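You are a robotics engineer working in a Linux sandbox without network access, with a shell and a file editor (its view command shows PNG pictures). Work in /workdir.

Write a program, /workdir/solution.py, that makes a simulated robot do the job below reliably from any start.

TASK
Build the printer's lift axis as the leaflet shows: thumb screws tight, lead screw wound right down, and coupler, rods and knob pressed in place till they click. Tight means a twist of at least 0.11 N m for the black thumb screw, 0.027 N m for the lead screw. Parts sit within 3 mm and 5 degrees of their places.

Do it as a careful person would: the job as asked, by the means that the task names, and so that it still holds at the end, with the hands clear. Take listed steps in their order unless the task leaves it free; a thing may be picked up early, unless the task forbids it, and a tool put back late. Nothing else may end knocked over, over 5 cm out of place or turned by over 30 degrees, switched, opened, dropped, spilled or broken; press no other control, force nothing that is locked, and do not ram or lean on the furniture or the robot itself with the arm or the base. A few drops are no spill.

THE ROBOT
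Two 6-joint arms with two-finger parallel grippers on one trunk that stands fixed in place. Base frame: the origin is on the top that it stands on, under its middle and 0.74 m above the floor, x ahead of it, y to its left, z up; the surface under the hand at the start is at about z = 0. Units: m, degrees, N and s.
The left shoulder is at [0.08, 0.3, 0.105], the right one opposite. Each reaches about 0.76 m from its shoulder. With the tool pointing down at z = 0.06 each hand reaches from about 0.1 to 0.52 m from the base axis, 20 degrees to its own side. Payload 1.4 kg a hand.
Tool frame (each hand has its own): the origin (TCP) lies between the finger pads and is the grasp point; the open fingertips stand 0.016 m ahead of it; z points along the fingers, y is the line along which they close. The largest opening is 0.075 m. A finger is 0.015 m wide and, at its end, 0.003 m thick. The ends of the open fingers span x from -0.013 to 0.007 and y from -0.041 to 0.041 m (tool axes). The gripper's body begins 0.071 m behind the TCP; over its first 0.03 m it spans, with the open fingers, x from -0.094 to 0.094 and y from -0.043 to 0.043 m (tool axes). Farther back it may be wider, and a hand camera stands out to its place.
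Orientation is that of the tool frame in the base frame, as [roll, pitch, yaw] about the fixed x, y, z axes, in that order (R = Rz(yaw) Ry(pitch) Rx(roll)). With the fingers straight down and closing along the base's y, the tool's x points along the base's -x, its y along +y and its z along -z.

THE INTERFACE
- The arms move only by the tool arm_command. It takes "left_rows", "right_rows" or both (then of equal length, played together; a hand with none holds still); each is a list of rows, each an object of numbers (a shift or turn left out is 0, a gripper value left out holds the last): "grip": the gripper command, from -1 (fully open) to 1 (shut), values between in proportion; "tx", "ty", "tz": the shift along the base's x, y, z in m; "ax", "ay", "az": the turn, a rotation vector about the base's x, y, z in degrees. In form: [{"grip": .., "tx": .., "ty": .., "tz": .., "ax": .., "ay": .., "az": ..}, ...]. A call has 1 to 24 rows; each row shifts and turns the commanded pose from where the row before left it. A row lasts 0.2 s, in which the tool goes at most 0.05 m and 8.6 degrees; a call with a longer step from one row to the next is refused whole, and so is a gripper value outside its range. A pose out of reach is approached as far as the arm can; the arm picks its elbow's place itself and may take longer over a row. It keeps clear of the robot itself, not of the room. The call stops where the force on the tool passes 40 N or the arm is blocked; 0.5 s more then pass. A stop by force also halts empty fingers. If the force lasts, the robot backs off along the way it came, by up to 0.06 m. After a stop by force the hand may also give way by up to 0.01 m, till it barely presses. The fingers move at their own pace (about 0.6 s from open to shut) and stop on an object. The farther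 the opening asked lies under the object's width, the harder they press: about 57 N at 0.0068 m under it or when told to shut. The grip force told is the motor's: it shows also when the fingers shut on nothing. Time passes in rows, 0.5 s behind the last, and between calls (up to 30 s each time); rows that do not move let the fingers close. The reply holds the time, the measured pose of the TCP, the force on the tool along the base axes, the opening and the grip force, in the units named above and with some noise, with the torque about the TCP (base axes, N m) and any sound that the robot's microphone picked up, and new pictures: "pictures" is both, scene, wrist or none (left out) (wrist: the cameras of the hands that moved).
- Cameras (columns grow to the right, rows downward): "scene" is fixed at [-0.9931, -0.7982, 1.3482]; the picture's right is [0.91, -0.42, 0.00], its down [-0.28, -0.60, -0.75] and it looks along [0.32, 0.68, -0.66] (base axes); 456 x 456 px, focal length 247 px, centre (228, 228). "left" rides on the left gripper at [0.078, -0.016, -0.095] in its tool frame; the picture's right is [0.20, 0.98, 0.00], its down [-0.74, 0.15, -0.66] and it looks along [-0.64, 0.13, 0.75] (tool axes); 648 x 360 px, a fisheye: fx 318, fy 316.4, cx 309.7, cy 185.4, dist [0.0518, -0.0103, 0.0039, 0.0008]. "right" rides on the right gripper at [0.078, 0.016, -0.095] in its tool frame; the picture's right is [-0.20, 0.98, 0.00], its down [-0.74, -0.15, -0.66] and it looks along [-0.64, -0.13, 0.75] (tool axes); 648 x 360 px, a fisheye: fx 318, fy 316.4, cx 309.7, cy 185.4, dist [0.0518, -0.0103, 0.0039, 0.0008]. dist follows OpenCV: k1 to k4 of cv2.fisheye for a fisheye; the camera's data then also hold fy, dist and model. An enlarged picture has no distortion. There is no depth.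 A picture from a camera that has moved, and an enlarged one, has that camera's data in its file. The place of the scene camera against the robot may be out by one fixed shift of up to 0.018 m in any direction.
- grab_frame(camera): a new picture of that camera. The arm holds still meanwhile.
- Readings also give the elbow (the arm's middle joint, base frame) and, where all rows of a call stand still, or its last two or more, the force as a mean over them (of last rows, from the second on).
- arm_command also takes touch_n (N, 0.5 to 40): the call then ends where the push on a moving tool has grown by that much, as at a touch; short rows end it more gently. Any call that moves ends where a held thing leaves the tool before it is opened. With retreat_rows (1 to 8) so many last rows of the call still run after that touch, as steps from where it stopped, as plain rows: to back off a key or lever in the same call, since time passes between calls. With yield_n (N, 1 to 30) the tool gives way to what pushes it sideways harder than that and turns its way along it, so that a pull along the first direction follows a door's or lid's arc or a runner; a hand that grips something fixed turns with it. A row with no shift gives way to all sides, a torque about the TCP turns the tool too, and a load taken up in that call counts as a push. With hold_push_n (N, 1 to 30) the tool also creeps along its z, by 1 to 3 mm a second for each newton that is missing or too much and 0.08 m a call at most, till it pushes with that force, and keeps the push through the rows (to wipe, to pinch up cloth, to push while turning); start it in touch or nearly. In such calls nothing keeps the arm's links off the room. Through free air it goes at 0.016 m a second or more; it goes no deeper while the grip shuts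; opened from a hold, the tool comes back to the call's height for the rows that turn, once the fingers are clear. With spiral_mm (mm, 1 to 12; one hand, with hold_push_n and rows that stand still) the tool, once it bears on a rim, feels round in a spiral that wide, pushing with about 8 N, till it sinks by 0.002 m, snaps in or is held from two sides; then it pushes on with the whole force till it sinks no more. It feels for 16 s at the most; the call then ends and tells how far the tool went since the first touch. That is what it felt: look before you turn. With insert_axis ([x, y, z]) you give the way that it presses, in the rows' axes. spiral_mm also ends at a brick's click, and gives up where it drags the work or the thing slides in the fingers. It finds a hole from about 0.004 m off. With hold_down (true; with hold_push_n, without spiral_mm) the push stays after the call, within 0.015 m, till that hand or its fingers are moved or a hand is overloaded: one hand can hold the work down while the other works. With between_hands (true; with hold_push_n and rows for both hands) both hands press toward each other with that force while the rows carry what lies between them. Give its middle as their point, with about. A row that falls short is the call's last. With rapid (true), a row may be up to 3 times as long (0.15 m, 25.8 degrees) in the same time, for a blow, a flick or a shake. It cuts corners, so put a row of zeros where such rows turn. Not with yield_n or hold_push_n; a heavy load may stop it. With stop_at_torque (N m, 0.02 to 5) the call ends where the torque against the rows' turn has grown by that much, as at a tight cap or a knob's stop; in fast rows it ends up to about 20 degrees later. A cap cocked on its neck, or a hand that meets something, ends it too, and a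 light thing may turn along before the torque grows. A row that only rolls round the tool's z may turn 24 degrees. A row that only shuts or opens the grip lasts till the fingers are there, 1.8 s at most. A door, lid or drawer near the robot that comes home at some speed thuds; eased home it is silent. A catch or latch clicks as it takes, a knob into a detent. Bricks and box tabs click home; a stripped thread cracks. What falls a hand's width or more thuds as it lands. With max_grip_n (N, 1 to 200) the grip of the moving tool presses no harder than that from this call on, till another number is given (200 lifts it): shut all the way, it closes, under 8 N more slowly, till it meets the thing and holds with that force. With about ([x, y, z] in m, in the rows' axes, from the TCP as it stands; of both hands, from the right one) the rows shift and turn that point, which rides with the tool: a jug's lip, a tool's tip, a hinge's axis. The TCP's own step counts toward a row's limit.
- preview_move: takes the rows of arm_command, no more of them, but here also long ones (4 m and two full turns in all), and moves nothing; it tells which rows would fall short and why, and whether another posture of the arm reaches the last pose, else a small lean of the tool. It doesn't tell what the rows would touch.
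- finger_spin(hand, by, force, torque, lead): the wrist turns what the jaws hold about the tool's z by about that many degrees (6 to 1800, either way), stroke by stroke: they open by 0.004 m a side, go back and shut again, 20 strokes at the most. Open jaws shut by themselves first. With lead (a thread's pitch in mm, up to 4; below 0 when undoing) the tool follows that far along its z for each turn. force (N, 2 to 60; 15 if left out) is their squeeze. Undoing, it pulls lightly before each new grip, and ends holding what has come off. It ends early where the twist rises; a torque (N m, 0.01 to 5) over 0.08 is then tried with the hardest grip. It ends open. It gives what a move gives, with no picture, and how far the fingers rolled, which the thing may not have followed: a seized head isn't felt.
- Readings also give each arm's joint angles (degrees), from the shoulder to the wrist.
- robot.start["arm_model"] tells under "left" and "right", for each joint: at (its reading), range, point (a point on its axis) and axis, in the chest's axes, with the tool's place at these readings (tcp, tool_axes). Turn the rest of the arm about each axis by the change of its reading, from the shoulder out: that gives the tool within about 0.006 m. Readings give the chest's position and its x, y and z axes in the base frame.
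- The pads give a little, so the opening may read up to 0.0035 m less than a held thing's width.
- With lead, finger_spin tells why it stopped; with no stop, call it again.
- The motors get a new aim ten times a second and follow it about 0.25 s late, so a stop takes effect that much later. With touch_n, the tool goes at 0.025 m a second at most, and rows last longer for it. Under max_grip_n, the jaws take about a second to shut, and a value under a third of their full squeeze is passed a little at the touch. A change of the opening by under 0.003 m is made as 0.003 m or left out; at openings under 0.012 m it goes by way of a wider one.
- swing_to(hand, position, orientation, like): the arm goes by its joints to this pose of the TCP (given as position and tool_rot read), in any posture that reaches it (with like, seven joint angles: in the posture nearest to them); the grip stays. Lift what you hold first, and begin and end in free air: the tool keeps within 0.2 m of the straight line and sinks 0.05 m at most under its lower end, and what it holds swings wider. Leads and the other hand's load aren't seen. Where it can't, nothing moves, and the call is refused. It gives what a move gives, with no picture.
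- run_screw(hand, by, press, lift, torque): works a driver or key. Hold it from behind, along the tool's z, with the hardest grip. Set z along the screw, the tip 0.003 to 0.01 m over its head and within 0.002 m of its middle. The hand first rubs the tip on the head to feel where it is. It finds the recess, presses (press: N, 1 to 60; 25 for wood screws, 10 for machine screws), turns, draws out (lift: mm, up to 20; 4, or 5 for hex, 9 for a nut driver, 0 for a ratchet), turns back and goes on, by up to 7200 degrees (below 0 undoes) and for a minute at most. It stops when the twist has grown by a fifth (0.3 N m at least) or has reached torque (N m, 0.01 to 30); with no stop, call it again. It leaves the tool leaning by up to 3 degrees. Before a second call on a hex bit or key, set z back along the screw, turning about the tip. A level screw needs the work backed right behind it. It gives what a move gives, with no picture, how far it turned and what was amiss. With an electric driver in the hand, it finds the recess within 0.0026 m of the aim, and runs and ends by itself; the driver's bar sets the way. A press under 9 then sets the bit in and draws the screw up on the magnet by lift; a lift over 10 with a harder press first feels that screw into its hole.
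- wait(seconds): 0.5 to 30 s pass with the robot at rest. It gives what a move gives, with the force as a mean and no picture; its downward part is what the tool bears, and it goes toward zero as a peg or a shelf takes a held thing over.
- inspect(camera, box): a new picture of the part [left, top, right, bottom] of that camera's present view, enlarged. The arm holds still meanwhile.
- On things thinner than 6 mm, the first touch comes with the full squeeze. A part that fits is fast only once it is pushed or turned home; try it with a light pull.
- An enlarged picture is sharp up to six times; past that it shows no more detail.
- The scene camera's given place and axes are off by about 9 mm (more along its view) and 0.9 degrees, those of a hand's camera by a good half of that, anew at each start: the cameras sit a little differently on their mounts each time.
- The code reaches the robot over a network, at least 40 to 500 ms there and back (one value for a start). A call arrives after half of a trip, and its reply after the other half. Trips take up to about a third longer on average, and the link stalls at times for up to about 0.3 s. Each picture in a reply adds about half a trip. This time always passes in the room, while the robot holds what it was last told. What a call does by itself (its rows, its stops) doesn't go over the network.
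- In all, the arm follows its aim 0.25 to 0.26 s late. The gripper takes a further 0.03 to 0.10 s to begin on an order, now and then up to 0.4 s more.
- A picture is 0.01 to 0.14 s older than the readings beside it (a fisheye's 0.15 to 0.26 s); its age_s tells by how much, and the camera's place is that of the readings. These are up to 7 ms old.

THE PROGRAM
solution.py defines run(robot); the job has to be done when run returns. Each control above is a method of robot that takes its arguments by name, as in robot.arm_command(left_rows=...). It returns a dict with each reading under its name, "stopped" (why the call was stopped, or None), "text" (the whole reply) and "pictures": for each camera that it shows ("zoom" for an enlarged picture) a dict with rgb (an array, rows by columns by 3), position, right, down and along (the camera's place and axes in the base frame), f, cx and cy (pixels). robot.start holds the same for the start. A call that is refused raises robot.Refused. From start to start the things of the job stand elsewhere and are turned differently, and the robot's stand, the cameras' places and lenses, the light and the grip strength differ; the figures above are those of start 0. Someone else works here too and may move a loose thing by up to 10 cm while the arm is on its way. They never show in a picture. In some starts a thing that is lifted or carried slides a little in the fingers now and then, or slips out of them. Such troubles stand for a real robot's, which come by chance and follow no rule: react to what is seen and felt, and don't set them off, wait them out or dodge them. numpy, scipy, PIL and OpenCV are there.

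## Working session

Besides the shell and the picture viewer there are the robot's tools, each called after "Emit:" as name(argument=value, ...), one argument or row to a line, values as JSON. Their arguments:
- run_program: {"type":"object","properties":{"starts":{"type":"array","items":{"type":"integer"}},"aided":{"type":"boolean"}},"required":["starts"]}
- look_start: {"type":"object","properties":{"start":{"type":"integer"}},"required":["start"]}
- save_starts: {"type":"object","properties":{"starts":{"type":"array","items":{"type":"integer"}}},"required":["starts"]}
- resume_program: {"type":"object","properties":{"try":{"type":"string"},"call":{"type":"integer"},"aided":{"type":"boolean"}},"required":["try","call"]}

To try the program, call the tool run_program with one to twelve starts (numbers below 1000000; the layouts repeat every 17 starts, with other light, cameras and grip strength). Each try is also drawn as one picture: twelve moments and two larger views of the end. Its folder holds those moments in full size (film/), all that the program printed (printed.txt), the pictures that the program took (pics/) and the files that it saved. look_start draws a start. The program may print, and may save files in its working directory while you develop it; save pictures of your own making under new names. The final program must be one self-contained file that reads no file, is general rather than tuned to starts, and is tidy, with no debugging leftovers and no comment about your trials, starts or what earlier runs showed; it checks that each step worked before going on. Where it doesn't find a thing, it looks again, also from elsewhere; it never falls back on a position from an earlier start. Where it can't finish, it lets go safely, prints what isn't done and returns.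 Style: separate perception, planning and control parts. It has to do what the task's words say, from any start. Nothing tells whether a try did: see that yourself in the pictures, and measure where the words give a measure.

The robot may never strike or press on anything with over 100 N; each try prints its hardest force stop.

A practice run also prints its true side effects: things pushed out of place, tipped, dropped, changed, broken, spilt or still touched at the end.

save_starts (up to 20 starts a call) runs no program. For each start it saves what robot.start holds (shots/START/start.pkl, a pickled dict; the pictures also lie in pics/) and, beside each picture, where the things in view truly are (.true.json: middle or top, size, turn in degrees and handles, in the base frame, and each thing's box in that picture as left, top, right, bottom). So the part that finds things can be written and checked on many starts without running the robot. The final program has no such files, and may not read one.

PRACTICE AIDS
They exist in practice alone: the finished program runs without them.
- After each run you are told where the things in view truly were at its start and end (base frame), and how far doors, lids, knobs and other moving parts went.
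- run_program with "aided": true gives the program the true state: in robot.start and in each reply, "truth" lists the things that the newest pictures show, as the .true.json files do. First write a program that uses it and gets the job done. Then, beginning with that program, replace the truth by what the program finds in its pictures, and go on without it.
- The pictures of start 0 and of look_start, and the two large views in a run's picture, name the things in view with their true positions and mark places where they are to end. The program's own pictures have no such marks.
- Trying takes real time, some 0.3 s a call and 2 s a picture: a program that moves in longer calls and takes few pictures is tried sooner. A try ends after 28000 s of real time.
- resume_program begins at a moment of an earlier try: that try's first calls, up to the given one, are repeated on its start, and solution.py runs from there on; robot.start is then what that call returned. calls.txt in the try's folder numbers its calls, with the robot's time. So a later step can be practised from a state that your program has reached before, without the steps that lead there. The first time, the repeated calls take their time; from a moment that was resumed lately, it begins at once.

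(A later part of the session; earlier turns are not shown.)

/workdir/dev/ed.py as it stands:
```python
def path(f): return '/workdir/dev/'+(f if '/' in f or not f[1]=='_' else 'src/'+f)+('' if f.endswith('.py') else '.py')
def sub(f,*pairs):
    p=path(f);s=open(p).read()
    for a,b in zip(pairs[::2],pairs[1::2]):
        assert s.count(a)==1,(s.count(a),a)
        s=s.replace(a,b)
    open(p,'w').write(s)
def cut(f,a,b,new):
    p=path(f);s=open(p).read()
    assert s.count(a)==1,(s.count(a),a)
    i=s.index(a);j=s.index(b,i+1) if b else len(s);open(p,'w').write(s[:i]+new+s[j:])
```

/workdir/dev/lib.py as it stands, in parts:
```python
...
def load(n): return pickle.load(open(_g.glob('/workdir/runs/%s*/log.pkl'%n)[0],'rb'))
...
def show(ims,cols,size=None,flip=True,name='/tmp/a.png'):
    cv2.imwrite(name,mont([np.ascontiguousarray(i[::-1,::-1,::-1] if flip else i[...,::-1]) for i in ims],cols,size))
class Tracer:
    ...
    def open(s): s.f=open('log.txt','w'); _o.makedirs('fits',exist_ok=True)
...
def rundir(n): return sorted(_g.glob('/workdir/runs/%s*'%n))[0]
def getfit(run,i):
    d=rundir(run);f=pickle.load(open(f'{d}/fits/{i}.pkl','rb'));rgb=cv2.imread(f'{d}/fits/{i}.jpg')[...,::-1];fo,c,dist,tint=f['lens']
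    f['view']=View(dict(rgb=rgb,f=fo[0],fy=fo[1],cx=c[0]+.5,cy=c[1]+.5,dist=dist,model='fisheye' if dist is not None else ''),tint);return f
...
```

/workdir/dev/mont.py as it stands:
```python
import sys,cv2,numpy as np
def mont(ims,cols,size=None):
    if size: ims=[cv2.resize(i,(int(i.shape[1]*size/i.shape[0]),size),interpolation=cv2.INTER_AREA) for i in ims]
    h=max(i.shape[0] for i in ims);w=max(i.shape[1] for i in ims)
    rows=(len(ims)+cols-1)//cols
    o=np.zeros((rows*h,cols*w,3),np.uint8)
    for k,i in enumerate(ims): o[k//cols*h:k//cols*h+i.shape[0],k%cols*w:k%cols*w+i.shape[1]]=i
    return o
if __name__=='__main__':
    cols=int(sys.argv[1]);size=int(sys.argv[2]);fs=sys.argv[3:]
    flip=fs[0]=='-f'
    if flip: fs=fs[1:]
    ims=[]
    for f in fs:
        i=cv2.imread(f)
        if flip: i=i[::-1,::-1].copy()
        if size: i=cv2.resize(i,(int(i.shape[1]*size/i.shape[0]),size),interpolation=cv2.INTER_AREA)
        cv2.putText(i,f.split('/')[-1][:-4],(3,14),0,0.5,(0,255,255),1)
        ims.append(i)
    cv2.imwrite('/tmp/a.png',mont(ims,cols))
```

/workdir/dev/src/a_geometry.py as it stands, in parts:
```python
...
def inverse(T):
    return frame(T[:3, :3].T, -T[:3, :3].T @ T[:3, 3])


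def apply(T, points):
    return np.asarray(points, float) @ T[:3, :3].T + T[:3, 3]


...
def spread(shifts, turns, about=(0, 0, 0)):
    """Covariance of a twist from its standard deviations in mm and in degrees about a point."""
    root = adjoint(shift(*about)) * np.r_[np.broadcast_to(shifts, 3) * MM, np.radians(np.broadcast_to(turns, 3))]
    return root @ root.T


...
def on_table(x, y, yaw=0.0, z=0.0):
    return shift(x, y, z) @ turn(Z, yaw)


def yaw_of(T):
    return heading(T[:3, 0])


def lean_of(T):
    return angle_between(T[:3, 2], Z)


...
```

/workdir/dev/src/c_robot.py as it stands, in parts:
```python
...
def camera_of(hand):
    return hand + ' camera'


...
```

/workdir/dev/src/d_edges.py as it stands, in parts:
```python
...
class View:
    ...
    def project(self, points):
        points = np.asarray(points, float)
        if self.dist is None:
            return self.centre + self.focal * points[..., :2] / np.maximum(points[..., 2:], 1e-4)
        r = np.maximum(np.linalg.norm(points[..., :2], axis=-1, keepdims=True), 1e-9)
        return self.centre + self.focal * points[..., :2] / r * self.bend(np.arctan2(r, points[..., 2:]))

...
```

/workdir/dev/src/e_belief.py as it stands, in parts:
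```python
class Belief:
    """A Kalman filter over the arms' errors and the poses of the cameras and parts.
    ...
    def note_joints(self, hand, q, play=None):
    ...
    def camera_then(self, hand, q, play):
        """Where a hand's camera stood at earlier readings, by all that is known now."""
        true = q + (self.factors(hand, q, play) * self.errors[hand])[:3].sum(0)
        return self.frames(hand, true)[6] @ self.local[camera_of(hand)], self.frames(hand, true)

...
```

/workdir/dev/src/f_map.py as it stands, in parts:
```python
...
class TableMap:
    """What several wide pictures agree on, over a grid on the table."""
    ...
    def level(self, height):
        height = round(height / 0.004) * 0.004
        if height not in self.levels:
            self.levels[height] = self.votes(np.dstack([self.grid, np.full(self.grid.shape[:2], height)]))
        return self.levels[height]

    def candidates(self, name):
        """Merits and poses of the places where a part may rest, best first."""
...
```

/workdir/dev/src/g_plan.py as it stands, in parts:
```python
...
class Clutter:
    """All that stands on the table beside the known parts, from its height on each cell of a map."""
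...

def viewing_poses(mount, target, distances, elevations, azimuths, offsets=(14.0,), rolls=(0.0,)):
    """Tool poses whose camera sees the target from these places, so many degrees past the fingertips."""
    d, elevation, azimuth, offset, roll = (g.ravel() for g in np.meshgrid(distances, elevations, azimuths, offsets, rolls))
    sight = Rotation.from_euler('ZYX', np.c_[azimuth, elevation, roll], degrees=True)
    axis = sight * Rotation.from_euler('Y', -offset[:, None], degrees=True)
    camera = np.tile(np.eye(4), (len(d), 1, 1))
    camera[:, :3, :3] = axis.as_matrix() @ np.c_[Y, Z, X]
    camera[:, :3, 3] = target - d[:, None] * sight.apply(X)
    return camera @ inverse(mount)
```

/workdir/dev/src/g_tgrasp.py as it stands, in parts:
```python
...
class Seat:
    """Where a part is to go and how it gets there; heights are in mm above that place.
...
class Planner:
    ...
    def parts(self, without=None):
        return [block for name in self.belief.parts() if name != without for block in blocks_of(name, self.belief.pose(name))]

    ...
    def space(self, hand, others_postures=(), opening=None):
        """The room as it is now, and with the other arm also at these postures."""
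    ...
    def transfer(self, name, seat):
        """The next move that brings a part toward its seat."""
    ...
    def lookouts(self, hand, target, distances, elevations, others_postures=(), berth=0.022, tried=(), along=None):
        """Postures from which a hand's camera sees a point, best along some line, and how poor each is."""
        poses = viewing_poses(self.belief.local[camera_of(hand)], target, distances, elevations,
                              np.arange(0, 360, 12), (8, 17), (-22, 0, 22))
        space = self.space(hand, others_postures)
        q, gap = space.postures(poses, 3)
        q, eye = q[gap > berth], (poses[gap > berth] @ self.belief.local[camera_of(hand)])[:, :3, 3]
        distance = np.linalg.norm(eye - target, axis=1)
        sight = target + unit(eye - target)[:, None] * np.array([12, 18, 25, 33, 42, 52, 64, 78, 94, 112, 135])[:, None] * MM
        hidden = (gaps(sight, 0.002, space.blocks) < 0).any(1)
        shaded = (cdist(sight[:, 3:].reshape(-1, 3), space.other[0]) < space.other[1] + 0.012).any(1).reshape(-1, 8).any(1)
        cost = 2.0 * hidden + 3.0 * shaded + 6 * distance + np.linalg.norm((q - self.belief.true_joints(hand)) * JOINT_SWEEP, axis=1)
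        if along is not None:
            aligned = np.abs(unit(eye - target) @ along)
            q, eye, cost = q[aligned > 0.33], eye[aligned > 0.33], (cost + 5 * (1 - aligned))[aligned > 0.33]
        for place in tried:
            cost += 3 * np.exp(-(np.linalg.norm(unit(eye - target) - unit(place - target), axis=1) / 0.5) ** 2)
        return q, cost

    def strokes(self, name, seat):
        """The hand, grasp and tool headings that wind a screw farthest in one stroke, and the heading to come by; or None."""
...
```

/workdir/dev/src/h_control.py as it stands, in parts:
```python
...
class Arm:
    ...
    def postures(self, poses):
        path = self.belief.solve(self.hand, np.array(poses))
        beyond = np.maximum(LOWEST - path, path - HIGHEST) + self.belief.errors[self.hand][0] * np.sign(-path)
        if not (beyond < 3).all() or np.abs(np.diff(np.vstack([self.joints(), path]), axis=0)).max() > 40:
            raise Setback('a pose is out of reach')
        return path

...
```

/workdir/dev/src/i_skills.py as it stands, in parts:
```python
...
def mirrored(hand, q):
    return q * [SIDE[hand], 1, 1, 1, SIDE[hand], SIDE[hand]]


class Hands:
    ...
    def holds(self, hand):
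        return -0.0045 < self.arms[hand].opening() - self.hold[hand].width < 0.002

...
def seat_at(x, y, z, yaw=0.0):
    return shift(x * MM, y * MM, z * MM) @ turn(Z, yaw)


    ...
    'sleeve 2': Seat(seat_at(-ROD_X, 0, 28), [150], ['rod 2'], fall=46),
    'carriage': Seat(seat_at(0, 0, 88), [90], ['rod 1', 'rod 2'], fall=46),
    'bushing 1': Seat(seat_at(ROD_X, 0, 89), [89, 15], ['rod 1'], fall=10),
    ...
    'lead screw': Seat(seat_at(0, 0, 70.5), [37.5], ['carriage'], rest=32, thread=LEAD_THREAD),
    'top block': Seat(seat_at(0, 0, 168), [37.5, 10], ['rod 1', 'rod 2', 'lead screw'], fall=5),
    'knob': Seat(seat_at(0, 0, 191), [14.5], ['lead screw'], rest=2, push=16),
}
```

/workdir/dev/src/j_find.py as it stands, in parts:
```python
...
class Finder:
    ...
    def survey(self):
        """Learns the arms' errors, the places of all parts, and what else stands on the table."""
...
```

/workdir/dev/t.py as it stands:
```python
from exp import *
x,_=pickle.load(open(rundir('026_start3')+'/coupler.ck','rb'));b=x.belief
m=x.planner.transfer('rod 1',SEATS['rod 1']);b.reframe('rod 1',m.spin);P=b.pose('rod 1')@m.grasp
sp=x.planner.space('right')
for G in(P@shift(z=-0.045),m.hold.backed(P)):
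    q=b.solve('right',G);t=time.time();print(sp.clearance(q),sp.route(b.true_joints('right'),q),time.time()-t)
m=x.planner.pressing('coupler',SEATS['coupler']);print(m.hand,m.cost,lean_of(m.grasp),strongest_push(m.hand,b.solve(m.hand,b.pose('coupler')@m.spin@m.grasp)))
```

```bash
cd /workdir; cat solution.py; echo ----; cat /tmp/t.py; echo ----; ls runs; du -sh runs; df -h /workdir | tail -1; W=190 dev/lg 032 | tail -70
```

```text
import sys; sys.path.insert(0,'/workdir/dev')
from exp import *
@guarded
def run(robot):
    x=restore(robot,'030_start3','lead screw');b=x.belief
    b.reframe('foot',shift(z=-0.002))
    for n in b.parts():
        if b.parent[n]=='foot': b.local[n]=moved(b.local[n],0.002*Z)
    w=Winding(x.hands,'lead screw',SEATS['lead screw'])
    TRACE.say('plan',w.hand,w.angles,w.door,apply(w.grasp,PINCH),180-lean_of(w.grasp))
    w.arrive()
    n=int(1440/np.ptp(w.angles))+3
    for k in range(n+2):
        w.swing(w.angles[0])
        if k%2==0:
            w.look();TRACE.say('truth',truth_of(x,'lead screw'))
        if k==n: w.thread.squeeze=42
        w.stroke(None)
    w.leave();save(x,'wound')
    steps(x,['top block','knob'])
    for h in HANDS: x.hands.park(h)
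    x.eyes.wide('left');x.eyes.wide('right')
----
import sys;sys.path.insert(0,'/workdir/dev')
from lib import *
import re
def ripple(view,pose,heights,around):
    eye=inverse(pose)[:3,3];a=np.radians(heading(eye)+np.arange(-50,51,10))[:,None]
    P=apply(pose,np.stack(np.broadcast_arrays(0.0038*np.cos(a),0.0038*np.sin(a),heights),-1))
    px=view.project(P);light=np.log(view.sample(px).mean(-1)+10)
    seen=(trace([*around[0],*around[1]],unit(P.reshape(-1,3)))[0].reshape(light.shape)>np.linalg.norm(P,axis=-1)-0.002)&view.holds(px)
    wave=light*np.exp(2j*np.pi*heights/0.002);n=20
    k=lambda w:cv2.blur(cv2.blur(w,(n,1)),(n,1))
    s=np.hypot(k(wave.real),k(wave.imag));seen=cv2.erode(seen.astype(np.uint8),np.ones((3,2*n)))
    return (s*seen).sum(0)/np.maximum(seen.sum(0),1),seen.sum(0),light
out=[]
for run,ids in (('031_start3',(5,6,29,30,65,66,69,70,73,74)),('030_start3',[int(m) for m in re.findall(r'fit#(\d+) \w+ lead screw',open(rundir('030_start3')+'/log.txt').read())])):
  for i in ids:
    f=getfit(run,i);h=np.arange(0.06,0.135,0.0001)
    s,n,light=ripple(f['view'],f['pose'],h,fit_around(f))
    im=np.zeros((70,len(h),3),np.uint8);im[:22]=np.repeat(np.clip((light-2.3)*75,0,255),2,0)[...,None]
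    for x,(v,c) in enumerate(zip(s,n)): im[69-int(min(46,v*300)),x]=(0,255,0) if c>2 else (255,0,0)
    im[22:,::100]=90;cv2.putText(im,'%s %d'%(f['hand'],i),(660,40),0,0.4,(255,255,0),1);out.append(im)
cv2.imwrite('/tmp/a.png',cv2.resize(np.hstack([np.vstack(out[:len(out)//2]),np.vstack(out[len(out)//2:2*(len(out)//2)])])[...,::-1],None,fx=1.1,fy=1.4))
----
002_start1
003_start0
004_start0
005_start0
006_start8
007_start8
008_start13
008_start15
008_start3
008_start6
009_start0
009_start8
010_start3
010_start8
011_start3
012_start3
013_start3
014_start3
015_start3
016_start3
017_start3
018_start3
019_start3
020_start3
021_start0
021_start1
021_start2
022_start10
022_start3
023_start10
024_start10
024_start3
025_start1
025_start11
025_start3
025_start4
026_start3
027_start3
028_start12
028_start16
028_start3
028_start5
028_start6
029_start3
030_start3
031_start3
032_start3
5.0G	runs
/dev/vda        252G  6.4G   75G   8% /
[475 668] plan right [-240. -250. -260. -270. -280. -290. -300. -310. -320. -330. -340. -350. -360. -370. -380.] -290.0 [0.    0.    0.112] 19.99999999999997
[487 683] truth ([0.283, -0.061, 0.17], -5.0, 0, 'est', [0.2811, -0.0586, 0.1671], 175.1, 0.2)
[490 692] stroke name=lead screw height=27.4622 turned=140.0026 twist=0.02 F=[ 0.  -3.2  0.7] miss=[ 0.5  0.2 -3.9]
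[495 706] stroke name=lead screw height=24.348 turned=140.1445 twist=0.04 F=[-0.1 -2.1  1.2] miss=[ 0.7 -0.4 -3.7]
[501 712] truth ([0.283, -0.061, 0.164], 78.0, 0, 'est', [0.2814, -0.0585, 0.1613], 175.3, 0.4)
[503 720] stroke name=lead screw height=21.6367 turned=140.0696 twist=0.04 F=[-0.7 -2.3 -1.2] miss=[ 1.  -0.7 -3.2]
[509 734] stroke name=lead screw height=18.5212 turned=140.2024 twist=0.02 F=[-0.3 -2.5  0. ] miss=[ 0.1  0.1 -3.6]
[515 741] truth ([0.283, -0.06, 0.157], 161.0, 0, 'est', [0.2818, -0.0583, 0.1549], 175.2, 0.6)
[517 748] stroke name=lead screw height=15.1967 turned=140.2283 twist=0.0 F=[ 1.2 -2.6 -0.3] miss=[ 0.8 -0.5 -3.6]
[522 762] stroke name=lead screw height=12.0858 turned=139.9954 twist=0.01 F=[-0.5 -1.8 -0.2] miss=[ 0.4 -0.8 -3.8]
[528 769] truth ([0.283, -0.061, 0.151], -116.0, 0, 'est', [0.2812, -0.0583, 0.1487], 175.2, 0.7)
[530 777] stroke name=lead screw height=8.9886 turned=140.1217 twist=0.04 F=[ 0.  -1.6  0. ] miss=[ 0.2 -0.8 -3.4]
[535 790] stroke name=lead screw height=5.8821 turned=139.8014 twist=-0.01 F=[-0.3 -2.1  0.2] miss=[ 1.7 -0.4 -3.4]
[541 798] truth ([0.283, -0.06, 0.145], -33.0, 0, 'est', [0.2815, -0.0577, 0.1425], 175.2, 1.0)
[543 805] stroke name=lead screw height=2.7239 turned=140.0563 twist=0.04 F=[ 1.4 -2.2  0.7] miss=[ 1.1 -0.9 -3.7]
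[548 819] stroke name=lead screw height=-0.3803 turned=139.7084 twist=0.04 F=[-0.6 -1.3  0.2] miss=[ 1.6 -1.2 -3. ]
[554 826] truth ([0.283, -0.06, 0.139], 50.0, 0, 'est', [0.2815, -0.0574, 0.1363], 175.2, 1.2)
[556 833] stroke name=lead screw height=-0.9999 turned=139.7734 twist=0.17 F=[ 1.5 -0.7  0.9] miss=[ 2.  -1.8 -0.5]
[561 847] stroke name=lead screw height=-1.0 turned=139.6567 twist=0.09 F=[ 0.3 -1.9  0.2] miss=[ 2.  -1.8 -0.1]
[567 854] truth ([0.284, -0.06, 0.138], -3.0, 0, 'est', [0.2817, -0.0572, 0.1351], 175.3, 1.3)
[570 863] stroke name=lead screw height=-1.5315 turned=139.7261 twist=0.12 F=[ 0.1 -2.4  0. ] miss=[ 0.6 -2.6  0.9]
[575 876] stroke name=lead screw height=-1.5315 turned=139.621 twist=0.09 F=[ 0.2 -1.9 -0.2] miss=[ 2.  -2.9  0.8]
[581 883] truth ([0.284, -0.06, 0.138], -4.0, 0, 'est', [0.2817, -0.0569, 0.135], 175.2, 1.4)
[585 893] stroke name=lead screw height=-1.7203 turned=139.8627 twist=0.1 F=[-0.7 -2.7 -0.5] miss=[ 0.1 -1.7 -1.5]
[589 900] CHECKPOINT wound 589
[589 900] move name=top block hand=right cost=2.7021 tilt=20.0 pinch=[0.    0.    0.011] relay=False
[601 913] SETTLE [[0.3, 0.9, -1.1], [1.2, 0.3, -1.2], [0.9, 0.8, -1.3], [-0.3, -1.8, -1.4], [1.0, 3.0, 1.0], [-0.7, 0.4, -1.0]] dq [ 0.03  0.14  0.13 -0.34 -0.3  -0.3 ] q [ 75.   8. 127.  58
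[602 914] gripped name=top block w=0.0335 miss=[-0.6 -0.8 -1.3]
[603 916] CHECKPOINT held top block 603
[621 934] enter name=top block attempt=0 miss=0.6416 past=6.4496 F=[ 1.9 -0.8 -0.3]
[624 938] enter name=top block attempt=0 miss=0.1182 past=0.9939 F=[0.4 0.1 2.8]
[635 946] enter name=top block attempt=1 miss=0.0057 past=0.8724 F=[ 0.8 -1.4  2. ]
[641 953] enter name=top block attempt=2 miss=0.4122 past=0.0481 F=[ 1.4 -2.8  4.3]
[646 958] enter name=top block attempt=3 miss=0.5257 past=1.246 F=[ 1.5 -0.7  3.9]
[653 966] enter name=top block attempt=4 miss=0.1584 past=0.1593 F=[ 2.2 -1.2  2.9]
[660 974] enter name=top block attempt=5 miss=0.3718 past=1.3088 F=[ 1.  -0.6  3.3]
[668 983] enter name=top block attempt=6 miss=0.7286 past=-0.3266 F=[ 1.6 -2.5  4. ]
[674 990] enter name=top block attempt=7 miss=0.1229 past=4.9156 F=[2.6 0.  1.2]
[676 993] lowered name=top block height=-0.8322 floor=0.0 F=[ 1.7  1.4 -0.3]
[680 995] seated name=top block seen=True off=[-0.3  0.8 -1.8  0.6  0.3  0.1]
[680 995] truth top block ([0.284, -0.06, 0.175], 100.0, 0, 'est', [0.282, -0.0589, 0.1743], -79.8, 0.8) ([0.283, -0.061, 0.023], -80.0, 0, 'est', [0.2817, -0.0589, 0.0223], 100.2, 0.2)
[680 995] CHECKPOINT top block 680
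[680 995] move name=knob hand=right cost=1.9389 tilt=20.0 pinch=[0.    0.    0.011] relay=False
[690 1012] gripped name=knob w=0.0246 miss=[0.1 1.1 0.1]
[691 1014] CHECKPOINT held knob 691
[710 1035] SETTLE [[-0.6, -1.7, 0.3], [0.4, -0.4, -0.1], [0.2, -0.7, 0.1], [-0.5, -0.6, 0.2], [0.2, -0.6, -2.8], [-1.0, -1.0, -0.4], [-1.3, 0.8, 0.0], [-0.1, -1.4, -1.9], [-1.4, 0.1, -2.2], 
[711 1037] enter name=knob attempt=0 miss=1.5463 past=8.4366 F=[1.9 1.2 1.5]
[713 1039] lowered name=knob height=2.7675 floor=2.0 F=[ 2.1 -1.1  4.4]
[714 1041] press push=4.0 height=2.6573 F=[-1.6 -1.   1.2] lat=[ 0.1 -0.3]
[715 1043] press push=7.0 height=2.9176 F=[ 0.  -0.3  8.3] lat=[0.5 0.2]
[716 1044] press push=10.0 height=3.0886 F=[-0.2  0.5  9.1] lat=[0.1 0. ]
[717 1046] press push=13.0 height=3.2863 F=[ 0.5 -1.3 12. ] lat=[0.4 0.8]
[718 1048] press push=16.0 height=3.3502 F=[ 0.7  1.4 15.6] lat=[0.  0.7]
[719 1048]   reply arm_command {} None ['heard: snap']
[719 1050] press push=19.0 height=2.5816 F=[-1.7 -0.1 17.5] lat=[0.3 0.4]
[724 1055] seated name=knob seen=True off=[ 1.   1.2  1.4  0.3  0.2 -0. ]
[724 1055] truth knob ([0.283, -0.06, 0.202], 136.0, 0, 'est', [0.2823, -0.0582, 0.1998], 55.1, 0.3) ([0.283, -0.061, 0.023], -80.0, 0, 'est', [0.2832, -0.0592, 0.0225], 100.1, 0.2)
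[724 1055] CHECKPOINT knob 724
```

```bash
cd /workdir; cat dev/plancheck.py; cat dev/fv.py; ls runs/032_start3 | head -30
```

```text
from exp import *
class R: pass
for s in map(int,sys.argv[1:]):
    r=R();r.start=pickle.load(open(f'/workdir/shots/{s}/start.pkl','rb'));x=setup(r);b=x.belief
    truth=layout_truth(s);from_truth(x,truth);out=[]
    for n,seat in SEATS.items():
        if n not in b.local: out.append(n+':ABSENT');b.put(n,'foot',seat.pose,spread(1,1));continue
        t=time.time();m=x.planner.transfer(n,seat)
        if m:
            c,sp,hh=x.planner.leaving(m.hand,n,m.seat,m.hold,m.grasp[None])
            out.append('%s:%s %.1f t%.0f f%.0f (%.1fs)'%(n[:4]+'*'*(m.seat is not seat),m.hand[0],m.cost,180-lean_of(m.grasp),(hh[0]-seat.rest*(not seat.push))*1e3,time.time()-t))
        else: out.append(n[:4]+':NONE')
        b.put(n,'foot',seat.pose,spread(1,1))
        if seat.thread:
            t=time.time();b.local[n]=moved(seat.pose,seat.rest*Z);w=x.planner.strokes(n,HANDS);b.local[n]=seat.pose
            out.append('wind %s t%.0f %d (%.1fs)'%(w[0][0],180-lean_of(w[1]),10*(len(w[2])-1),time.time()-t) if w else 'wind NONE')
    print(s,' | '.join(out))
from lib import *
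# python3 fv.py RUN cols size idx...  (-n: no overlay)
a=sys.argv[1:];plain='-n' in a
if plain: a.remove('-n')
run,cols,size=a[0],int(a[1]),int(a[2]);ims=[]
for i in a[3:]:
    f=getfit(run,i);im=f['view'].rgb.copy();k=size/max(im.shape[:2]);im=cv2.resize(im,None,fx=k,fy=k,interpolation=cv2.INTER_AREA)
    if not plain:
      for key,c in(('px0',(255,0,255)),('px',(0,255,0))):
        for p in f[key]:
            if np.abs(p).max()<5000: cv2.circle(im,tuple(int(round(((x+.5)*k-.5)*8)) for x in p),6,c,-1,cv2.LINE_AA,3)
    im=np.ascontiguousarray(im[::-1,::-1]);cv2.putText(im,'%s %s %.2f'%(i,f['name'],f['sup']),(3,14),0,0.5,(255,255,0),1);ims.append(im)
show(ims,cols,None,False)
calls.txt
film
film.png
fits
held knob.ck
held top block.ck
knob.ck
log.txt
pics
printed.txt
solution.py
top block.ck
wound.ck
```

```bash
cd /workdir/dev; python3 - <<'E'
from ed import *
sub('i_skills',"Seat(seat_at(0, 0, 168), [37.5, 10],","Seat(seat_at(0, 0, 166), [39.5, 12],","Seat(seat_at(0, 0, 191), [14.5]","Seat(seat_at(0, 0, 193.5), [12]")
sub('./plancheck',"x.planner.strokes(n,HANDS)","x.planner.strokes(n,seat)")
E
cat > /tmp/t2.py <<'E'
import sys;sys.path.insert(0,'/workdir/dev')
from lib import *
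ims=[]
for run in ('028_start16','028_start5'):
    x,_=pickle.load(open(rundir(run)+'/survey.ck','rb')) if 0 else (None,0)
    d=load(run);b=Belief();b.__dict__.update(d['b'])
    t=TableMap(b,d['shots'][:16],known=['foot']);seen,v=t.level(0.004)
    im=cv2.applyColorMap(np.clip(seen*40,0,255).astype(np.uint8),cv2.COLORMAP_JET)
    im[v['wood']<0.3*seen]//=2
    for s in (0.3,-0.3):
        cv2.circle(im,(int((s+0.62)/t.CELL),int(0.1/t.CELL)),22,(255,255,255),1)
    ims.append(cv2.resize(im[::-1,::-1],None,fx=1.6,fy=1.6))
cv2.imwrite('/tmp/a.png',np.hstack(ims))
E
cd /tmp && python3 - <<'E'
import sys;sys.path.insert(0,'/workdir/dev')
from exp import *
exec(open('/tmp/t2.py').read())
E
cd /workdir/dev; (mkdir -p /tmp/p1 /tmp/p2; cd /tmp/p1; PYTHONPATH=/workdir/dev python3 /workdir/dev/plancheck.py 0 1 2 3 4 5 6 7 8 > /tmp/pc1.txt 2>&1 & cd /tmp/p2; PYTHONPATH=/workdir/dev python3 /workdir/dev/plancheck.py 9 10 11 12 13 14 15 16 > /tmp/pc2.txt 2>&1; wait); cat /tmp/pc1.txt /tmp/pc2.txt | sed 's/ ([0-9.]*s)//g; s/ f0//g'
```

```text
Traceback (most recent call last):
  File "/workdir/dev/plancheck.py", line 1, in <module>
    from exp import *
  File "/workdir/dev/exp.py", line 2, in <module>
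    from lib import *
  File "/workdir/dev/lib.py", line 3, in <module>
    exec(compile(open(_f).read(), _f, 'exec'))
    ~~~~^^^^^^^^^^^^^^^^^^^^^^^^^^^^^^^^^^^^^^
  File "/workdir/dev/src/a_geometry.py", line 9, in <module>
    import cv2
ModuleNotFoundError: No module named 'cv2'
Traceback (most recent call last):
  File "/workdir/dev/plancheck.py", line 1, in <module>
    from exp import *
  File "/workdir/dev/exp.py", line 2, in <module>
    from lib import *
  File "/workdir/dev/lib.py", line 3, in <module>
    exec(compile(open(_f).read(), _f, 'exec'))
    ~~~~^^^^^^^^^^^^^^^^^^^^^^^^^^^^^^^^^^^^^^
  File "/workdir/dev/src/a_geometry.py", line 9, in <module>
    import cv2
ModuleNotFoundError: No module named 'cv2'
```

View /tmp/a.png

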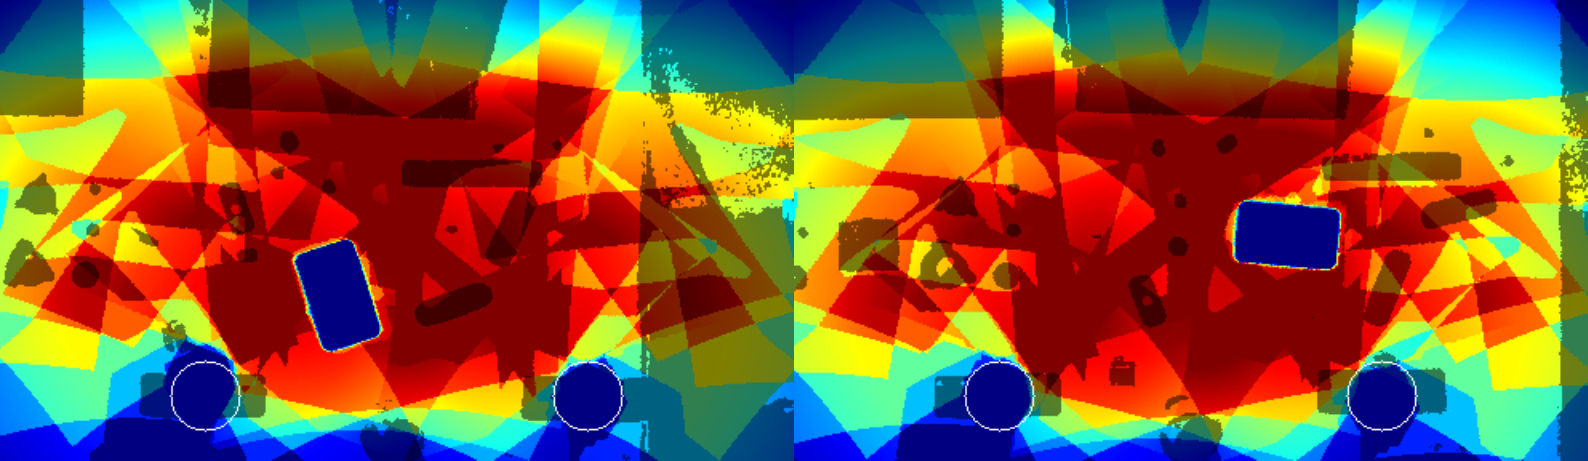

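```bash
cd /workdir/dev; (cd /tmp/p1; python3 /workdir/dev/plancheck.py 0 1 2 3 4 5 6 7 8 > /tmp/pc1.txt 2>&1 & cd /tmp/p2; python3 /workdir/dev/plancheck.py 9 10 11 12 13 14 15 16 > /tmp/pc2.txt 2>&1; wait); cat /tmp/pc1.txt /tmp/pc2.txt | sed 's/ ([0-9.]*s)//g; s/ f0//g'
cd /tmp; python3 - <<'E'
import sys;sys.path.insert(0,'/workdir/dev')
from exp import *
d=load('028_start16');b=Belief();b.__dict__.update(d['b'])
t=TableMap(b,d['shots'][:16],known=['foot'])
print([(round(m,2),p[:2,3].round(3).tolist(),round(yaw_of(p))) for m,p in t.candidates('motor')][:8])
ims=[]
for s in d['shots'][:16]:
    C=b.camera_then(s.hand,*s.readings[s.hand][:2])[0];p=apply(inverse(C),[0.15,0.344,0.03]);px=s.view.project(p)
    if s.view.holds(px) and p[2]>0:
        x,y=px.astype(int);im=np.pad(s.view.rgb,((60,60),(60,60),(0,0)))[y:y+120,x:x+120];ims.append(cv2.resize(im,None,fx=2,fy=2))
show(ims,6)
E
grep -n "motor" /workdir/runs/028_start16/log.txt | head -20
```

```text
0 moto:l 1.2 t10 | strap:ABSENT | scre:r 7.3 t70 | wind r t0 240 | scre:r 6.9 t70 | wind l t0 240 | coup*:l 9.1 t105 | rod :r 1.0 t10 | rod :r 0.9 t10 | slee:l 3.0 t32 | slee:r 3.0 t32 | carr:NONE | bush:r 1.9 t20 f5 | bushing 2:ABSENT | lead:r 1.4 t20 | wind l t20 110 | top :NONE | knob:l 2.5 t26
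1 moto:r 0.7 t0 | stra:l 0.9 t0 | scre:r 0.9 t0 | wind l t0 240 | scre:r 6.4 t70 | wind l t0 240 | coup:l 6.8 t60 | rod :r 1.2 t10 | rod :r 1.6 t20 | slee:r 3.0 t32 | slee:r 3.2 t32 | carr:r 2.9 t20 f5 | bush:l 1.9 t20 f5 | bush:l 2.0 t20 f5 | lead:r 2.0 t26 | wind l t20 120 | top :r 2.8 t26 | knob:l 2.6 t26
2 moto:r 0.6 t0 | stra:r 1.5 t0 | scre:r 0.5 t0 | wind r t0 240 | scre:r 6.2 t44 | wind r t0 240 | coup*:l 8.8 t90 | rod :r 1.1 t10 | rod :r 0.8 t10 | slee:r 4.1 t32 f10 | sleeve 2:ABSENT | carr:r 2.5 t20 f5 | bush:r 2.1 t20 f5 | bushing 2:ABSENT | lead:r 1.4 t20 | wind r t20 120 | top :r 2.2 t20 | knob:r 3.9 t38
3 moto:l 0.8 t0 | stra:l 1.0 t0 | scre:r 0.6 t0 | wind r t0 230 | scre:r 7.0 t70 | wind r t0 240 | coup*:r 8.4 t90 | rod :r 1.1 t10 | rod :r 1.1 t10 | slee:r 3.1 t32 | slee:r 3.0 t32 | carr:r 2.9 t20 f5 | bush:r 1.9 t20 f5 | bushing 2:ABSENT | lead:r 1.4 t20 | wind r t20 130 | top :r 3.2 t26 | knob:r 2.4 t26
4 moto:l 0.6 t0 | stra:l 0.9 t0 | scre:r 4.3 t32 | wind l t0 230 | scre:r 6.2 t50 | wind l t0 230 | coupler:ABSENT | rod :r 1.1 t10 | rod :r 0.9 t10 | slee:r 3.0 t32 | sleeve 2:ABSENT | carr:l 2.9 t20 f5 | bush:l 2.0 t20 f5 | bushing 2:ABSENT | lead:r 1.5 t20 | wind l t20 130 | top :l 3.5 t32 | knob:l 2.4 t26
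5 moto:r 0.6 t0 | strap:ABSENT | scre:r 6.5 t60 | wind r t0 220 | scre:r 5.9 t50 | wind r t0 230 | coup:r 5.8 t44 | rod :r 0.8 t10 | rod :r 0.8 t10 | slee:r 3.0 t32 | slee:r 3.2 t32 | carr*:r 5.6 t10 | bush:r 1.9 t20 f5 | bush:r 2.5 t26 f5 | lead:r 1.4 t20 | wind r t26 140 | top :r 4.0 t32 | knob:r 2.4 t26
6 moto:l 0.6 t0 | stra:l 1.0 t0 | scre*:r 9.0 t90 f-5 | wind l t0 230 | scre*:r 7.4 t90 f-5 | wind r t0 240 | coup:r 5.5 t44 | rod :r 1.1 t10 | rod :r 1.1 t10 | slee:r 3.0 t32 | sleeve 2:ABSENT | carr:r 5.1 t32 | bush:r 2.4 t26 f5 | bushing 2:ABSENT | lead:r 1.4 t20 | wind r t26 130 | top :l 2.7 t26 | knob:l 2.6 t26
7 moto:l 1.9 t20 | stra:r 1.3 t10 | scre:NONE | wind l t0 230 | scre*:r 7.2 t90 f-5 | wind r t0 240 | coupler:ABSENT | rod :r 1.1 t10 | rod :r 0.8 t10 | slee:l 3.1 t32 | sleeve 2:ABSENT | carr:r 3.1 t20 | bush:r 2.4 t20 f5 | bushing 2:ABSENT | lead:r 1.4 t20 | wind r t20 120 | top :l 2.4 t26 | knob:r 2.5 t26
8 moto:l 0.7 t0 | stra:l 1.2 t0 | scre*:r 7.1 t90 f-5 | wind l t0 230 | scre*:r 7.0 t90 f-5 | wind l t0 230 | coup:l 5.8 t44 | rod :r 1.6 t20 | rod :r 1.4 t10 | slee:l 3.0 t32 | sleeve 2:ABSENT | carr:r 2.7 t20 f5 | bush:r 1.9 t20 f5 | bush:l 2.2 t20 f5 | lead:r 1.5 t20 | wind r t38 140 | top :r 2.9 t26 | knob:r 2.4 t26
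9 moto:r 0.6 t0 | strap:ABSENT | scre:r 6.9 t60 | wind r t0 130 | screw 2:ABSENT | coup:l 6.6 t50 | rod :r 0.9 t10 | rod :r 0.8 t10 | sleeve 1:ABSENT | sleeve 2:ABSENT | carr*:r 5.2 t10 | bush:r 1.9 t20 f5 | bushing 2:ABSENT | lead:r 1.4 t20 | wind r t26 140 | top :r 2.1 t20 | knob:r 2.4 t26
10 motor:ABSENT | stra:l 1.4 t10 | scre*:r 7.0 t90 f-5 | wind r t0 130 | scre:r 6.5 t55 | wind l t0 230 | coup:r 5.8 t44 | rod :r 0.8 t10 | rod :r 0.8 t10 | slee:r 3.0 t32 | slee:l 3.0 t32 | carr:r 2.9 t20 | bushing 1:ABSENT | bushing 2:ABSENT | lead:r 1.4 t20 | wind r t26 140 | top *:r 5.0 t10 | knob:r 2.4 t26
11 moto:l 1.3 t10 | stra:l 1.8 t10 | scre:r 0.5 t0 | wind r t0 240 | scre:r 0.5 t0 | wind r t0 80 | coup:l 6.5 t50 | rod :r 0.9 t10 | rod :r 0.8 t10 | slee:l 3.0 t32 | sleeve 2:ABSENT | carr:r 2.6 t20 f5 | bushing 1:ABSENT | bushing 2:ABSENT | lead:r 1.4 t20 | wind r t20 130 | top :r 2.8 t26 | knob:r 2.4 t26
12 moto:r 1.7 t20 | strap:ABSENT | scre*:r 6.9 t90 f-5 | wind r t0 230 | scre*:r 7.5 t80 f-5 | wind r t0 230 | coup:l 6.2 t50 | rod :r 1.1 t10 | rod :r 1.1 t10 | slee:r 3.0 t32 | slee:l 3.0 t32 | carr:r 4.0 t26 | bush:r 2.4 t26 f5 | bushing 2:ABSENT | lead:r 1.4 t20 | wind r t20 130 | top :r 5.1 t32 | knob:r 2.4 t26
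13 moto:l 0.7 t0 | strap:ABSENT | scre*:r 7.5 t105 f-5 | wind l t0 230 | scre*:r 6.9 t80 f-5 | wind r t0 240 | coup*:l 11.4 t135 | rod :r 1.2 t10 | rod :r 1.0 t10 | slee:l 4.7 t44 | slee:r 3.0 t32 | carr*:r 5.7 t10 | bush:r 2.0 t20 f5 | bush:l 2.0 t20 f5 | lead:r 1.4 t20 | wind r t20 130 | top :r 2.2 t20 | knob:r 2.4 t26
14 moto:r 0.8 t0 | stra*:l 3.3 t0 | scre*:l 10.9 t90 f-5 | wind r t0 230 | scre:r 6.2 t44 | wind r t0 240 | coupler:ABSENT | rod :r 1.6 t20 | rod :r 1.2 t10 | slee:r 3.1 t32 | slee:r 3.2 t32 | carr:r 2.5 t20 f5 | bush:r 2.4 t26 f5 | bush:r 5.3 t44 f5 | lead:r 1.5 t20 | wind r t20 130 | top :r 2.2 t20 | knob*:l 5.1 t10
15 moto:r 0.6 t0 | stra:l 1.3 t0 | scre:l 6.1 t50 | wind r t0 240 | scre:r 6.1 t44 | wind l t0 230 | coup:l 6.2 t50 | rod :r 1.1 t10 | rod :r 1.0 t10 | slee:l 3.0 t32 | sleeve 2:ABSENT | carr:l 5.5 t26 f16 | bush:r 2.0 t20 f5 | bush:l 2.0 t20 f5 | lead:r 1.4 t20 | wind r t26 130 | top :r 2.1 t20 | knob:l 2.5 t26
16 motor:ABSENT | stra:l 1.1 t0 | scre:r 7.1 t70 | wind l t0 230 | scre*:r 6.9 t80 f-5 | wind l t0 240 | coup:l 7.6 t70 | rod :r 1.6 t20 | rod :r 1.6 t20 | slee:r 3.0 t32 | slee:l 3.0 t32 | carr:r 4.6 t32 | bush:l 1.9 t20 f5 | bush:l 1.9 t20 f5 | lead:r 2.0 t26 | wind l t20 130 | top :r 4.6 t38 | knob:l 3.2 t32
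[(0.65, [0.153, 0.347], 23), (0.52, [0.358, 0.552], 15), (0.49, [0.06, -0.22], 7), (0.47, [0.05, 0.377], 23), (0.47, [0.065, 0.225], 82), (0.45, [0.08, 0.387], 7), (0.41, [0.398, -0.195], 82), (0.41, [0.395, -0.053], 23)]
25:[82 137] identify name=motor merits=[(0.16, 0, -24), (0.15, 0, 58), (0.14, 0, 26)]
26:[82 137] fit#22 left motor sup 0.13 n 437 surprise 1.3 BAD [ 3.5 -5.4 -0.1 -0.  -0.  -6.5]
27:[84 141] identify name=motor merits=[(0.13, 0, 53), (0.12, 0, 2), (0.1, 0, 28)]
28:[84 141] fit#23 left motor sup 0.12 n 370 surprise 0.5 BAD [-0.3  0.4 -0.3 -0.   0.  -2.5]
29:[88 147] identify name=motor merits=[(0.23, 0, 80), (0.23, 0, -10), (0.17, 0, 30)]
30:[88 147] fit#24 left motor sup 0.22 n 439 surprise 0.5 BAD [ 2.7  0.3  0.3 -0.   0.   0. ]
31:[90 151] identify name=motor merits=[(0.11, 0, -10), (0.1, 0, 68), (0.08, 0, -12)]
32:[90 151] fit#25 left motor sup 0.13 n 440 surprise 1.1 BAD [ 4.5  4.7 -0.1  0.   0.  -1.5]
60:[126 218] identify name=motor merits=[(0.16, 0, 57), (0.16, 0, -23), (0.13, 0, 25)]
61:[126 218] fit#42 left motor sup 0.13 n 434 surprise 1.1 BAD [-3.5 -4.2 -0.2 -0.   0.  -4.6]
62:[128 222] identify name=motor merits=[(0.13, 0, 52), (0.12, 0, 26), (0.12, 0, 2)]
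63:[128 222] fit#43 left motor sup 0.12 n 370 surprise 0.4 BAD [ 0.  -1.2 -0.1 -0.   0.  -2.6]
64:[132 228] identify name=motor merits=[(0.21, 0, 80), (0.21, 0, -10), (0.16, 0, 31)]
65:[132 228] fit#44 left motor sup 0.21 n 438 surprise 0.7 BAD [ 2.9 -1.  -0.3  0.  -0.  -0. ]
66:[134 232] identify name=motor merits=[(0.1, 0, 35), (0.1, 0, -10), (0.09, 0, 67)]
67:[134 232] fit#45 left motor sup 0.12 n 441 surprise 1.4 BAD [ 5.5  5.2  0.2  0.  -0.  -0.8]
72:[179 315] identify name=motor merits=[(0.16, 0, -16), (0.14, 0, 66), (0.14, 0, 16)]
73:[179 315] fit#48 left motor sup 0.14 n 437 surprise 1.5 BAD [ 3.  -5.5 -0.3 -0.1  0.  -6.6]
74:[181 319] identify name=motor merits=[(0.11, 0, 60), (0.11, 0, 6), (0.1, 0, 24)]
75:[181 319] fit#49 left motor sup 0.11 n 431 surprise 1.6 BAD [-7.5  5.2 -0.2 -0.   0.   0.1]
```

View /tmp/a.png

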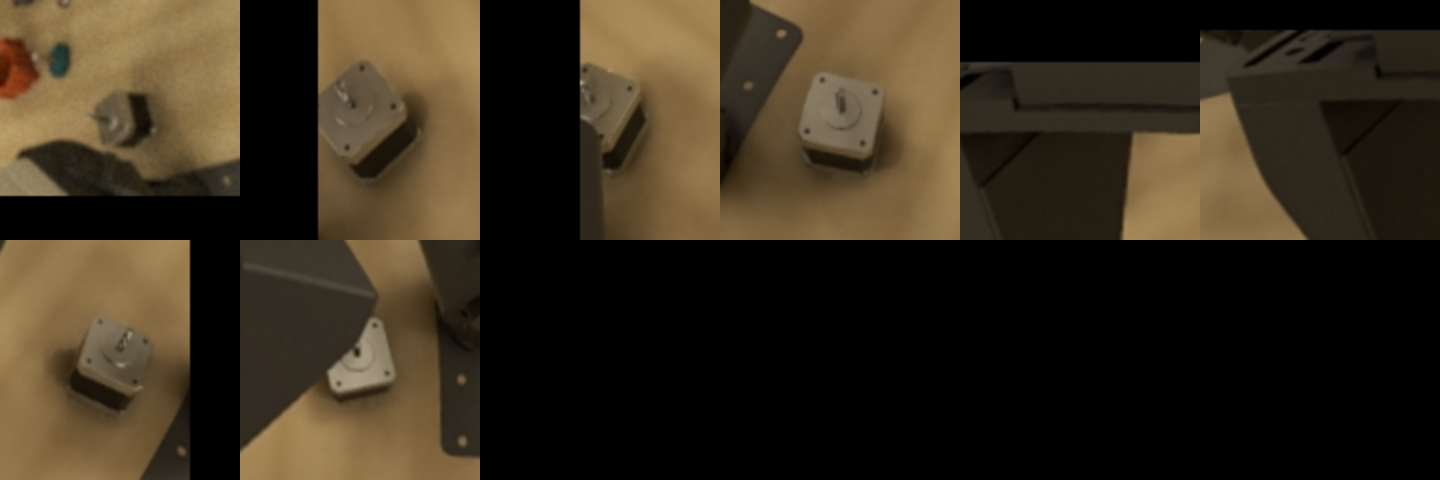

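```bash
cd /tmp; ls /workdir/runs/028_start16/*.ck; python3 - <<'E'
import sys;sys.path.insert(0,'/workdir/dev')
from exp import *
x,_=pickle.load(open('/workdir/runs/028_start16/survey.ck','rb'));b=x.belief
for i in (22,23,24,25):
    f=getfit('028_start16',i);print(i,(f['cam']@f['guess'])[:3,3])
t=np.array([0.153,0.347,0.019]);b.put('motor','base',on_table(.153,.347,23),spread(1,1))
for h in HANDS: b.note_joints(h,mirrored(h,PARKED))
for h in HANDS:
    q,c=x.planner.lookouts(h,t,(0.17, 0.21, 0.26, 0.32),(42,54,66));print(h,len(q),np.sort(c)[:4],q[np.argsort(c)[:3]].round())
    for offs,rolls,el in (((8,17),(-22,0,22),(42,54,66)),((8,17),(-22,0,22),(78,)),((8,17,26),(-45,45,-70,70),(42,54,66,78))):
        P=viewing_poses(b.local[camera_of(h)],t,(0.17, 0.21, 0.26, 0.32),el,np.arange(0,360,12),offs,rolls)
        q,g=x.planner.space(h).postures(P,3);print(' ',(g>-1).sum(),(g>0.022).sum())
for n in ('carriage','top block'): print(n,x.planner.transfer(n,SEATS[n]) is not None)
m=x.planner.transfer('motor',SEATS['motor']);print(m and (m.hand,m.cost,180-lean_of(m.grasp)))
E
```

```text
/workdir/runs/028_start16/survey.ck
22 [ 0.355   0.5525 -0.    ]
23 [ 0.355   0.5525 -0.    ]
24 [ 0.5075  0.2675 -0.    ]
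25 [ 0.5075  0.2675 -0.    ]
left 0 [] []
  605 0
  257 0
  1589 22
right 0 [] []
  0 0
  0 0
  275 11
carriage True
top block True
None
```

```bash
cd /workdir/dev; python3 - <<'E'
from ed import *
cut('g_plan',"def viewing_poses(",None,'''def viewing_poses(mount, target, distances, elevations, rolls, asides):
    """Tool poses whose camera sees the target from these places, past the fingertips and so many degrees aside."""
    grids = np.meshgrid(distances, elevations, np.arange(0, 360, 12), rolls, (8, 17), asides)
    d, elevation, azimuth, roll, past, aside = (grid.ravel() for grid in grids)
    sight = Rotation.from_euler('ZYX', np.c_[azimuth, elevation, roll], degrees=True)
    axis = sight * Rotation.from_euler('YZ', np.c_[-past, aside], degrees=True)
    camera = np.tile(np.eye(4), (len(d), 1, 1))
    camera[:, :3, :3] = axis.as_matrix() @ np.c_[Y, Z, X]
    camera[:, :3, 3] = target - d[:, None] * sight.apply(X)
    return camera @ inverse(mount)
''')
sub('g_tgrasp','''        poses = viewing_poses(self.belief.local[camera_of(hand)], target, distances, elevations,
                              np.arange(0, 360, 12), (8, 17), (-22, 0, 22))
        space = self.space(hand, others_postures)
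        q, gap = space.postures(poses, 3)
        q, eye = q[gap > berth], (poses[gap > berth] @ self.belief.local[camera_of(hand)])[:, :3, 3]
''','''        space, mount = self.space(hand, others_postures), self.belief.local[camera_of(hand)]
        for rolls, asides in (((-22, 0, 22), (0,)), ((-50, 0, 50), (-32, 32))):
            poses = viewing_poses(mount, target, distances, elevations, rolls, asides)
            q, gap = space.postures(poses, 3)
            if (gap > berth).sum() > 8:
                break
        q, eye = q[gap > berth], (poses[gap > berth] @ mount)[:, :3, 3]
''')
E
cd /tmp;python3 - <<'E'
import sys;sys.path.insert(0,'/workdir/dev')
from exp import *
x,_=pickle.load(open('/workdir/runs/028_start16/survey.ck','rb'));b=x.belief
t=np.array([0.153,0.347,0.019]);b.put('motor','base',on_table(.153,.347,23),spread(1,1))
for h in HANDS: b.note_joints(h,mirrored(h,PARKED))
for h in HANDS:
    t0=time.time();q,c=x.planner.lookouts(h,t,(0.17, 0.21, 0.26, 0.32),(42,54,66));print(h,len(q),np.sort(c)[:4],q[np.argsort(c)[:3]].round(),time.time()-t0)
d=load('028_start16')
x.planner.clutter=[Clutter(TableMap(b,d['shots'],known=b.parts()))]
m=x.planner.transfer('motor',SEATS['motor']);print(m and (m.hand,m.cost,180-lean_of(m.grasp),m.seat is SEATS['motor']))
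import resource;print(resource.getrusage(0).ru_maxrss)
E
```

```text
left 592 [3.2703 3.2778 3.2909 3.2919] [[ 34. -11. 131.  64.  13. -20.]
 [ 27. -11. 131.  65.  13. -15.]
 [ 45.  -9. 131.  63.   2. -46.]] 0.12013387680053711
right 6 [4.8092 4.8131 4.8279 4.846 ] [[ 72.  29.  71.  22. -14. -81.]
 [ 77.  25.  77.  19.   1. -72.]
 [ 74.  31.  71.  19.  -4. -83.]] 0.02439570426940918
None
365368
```

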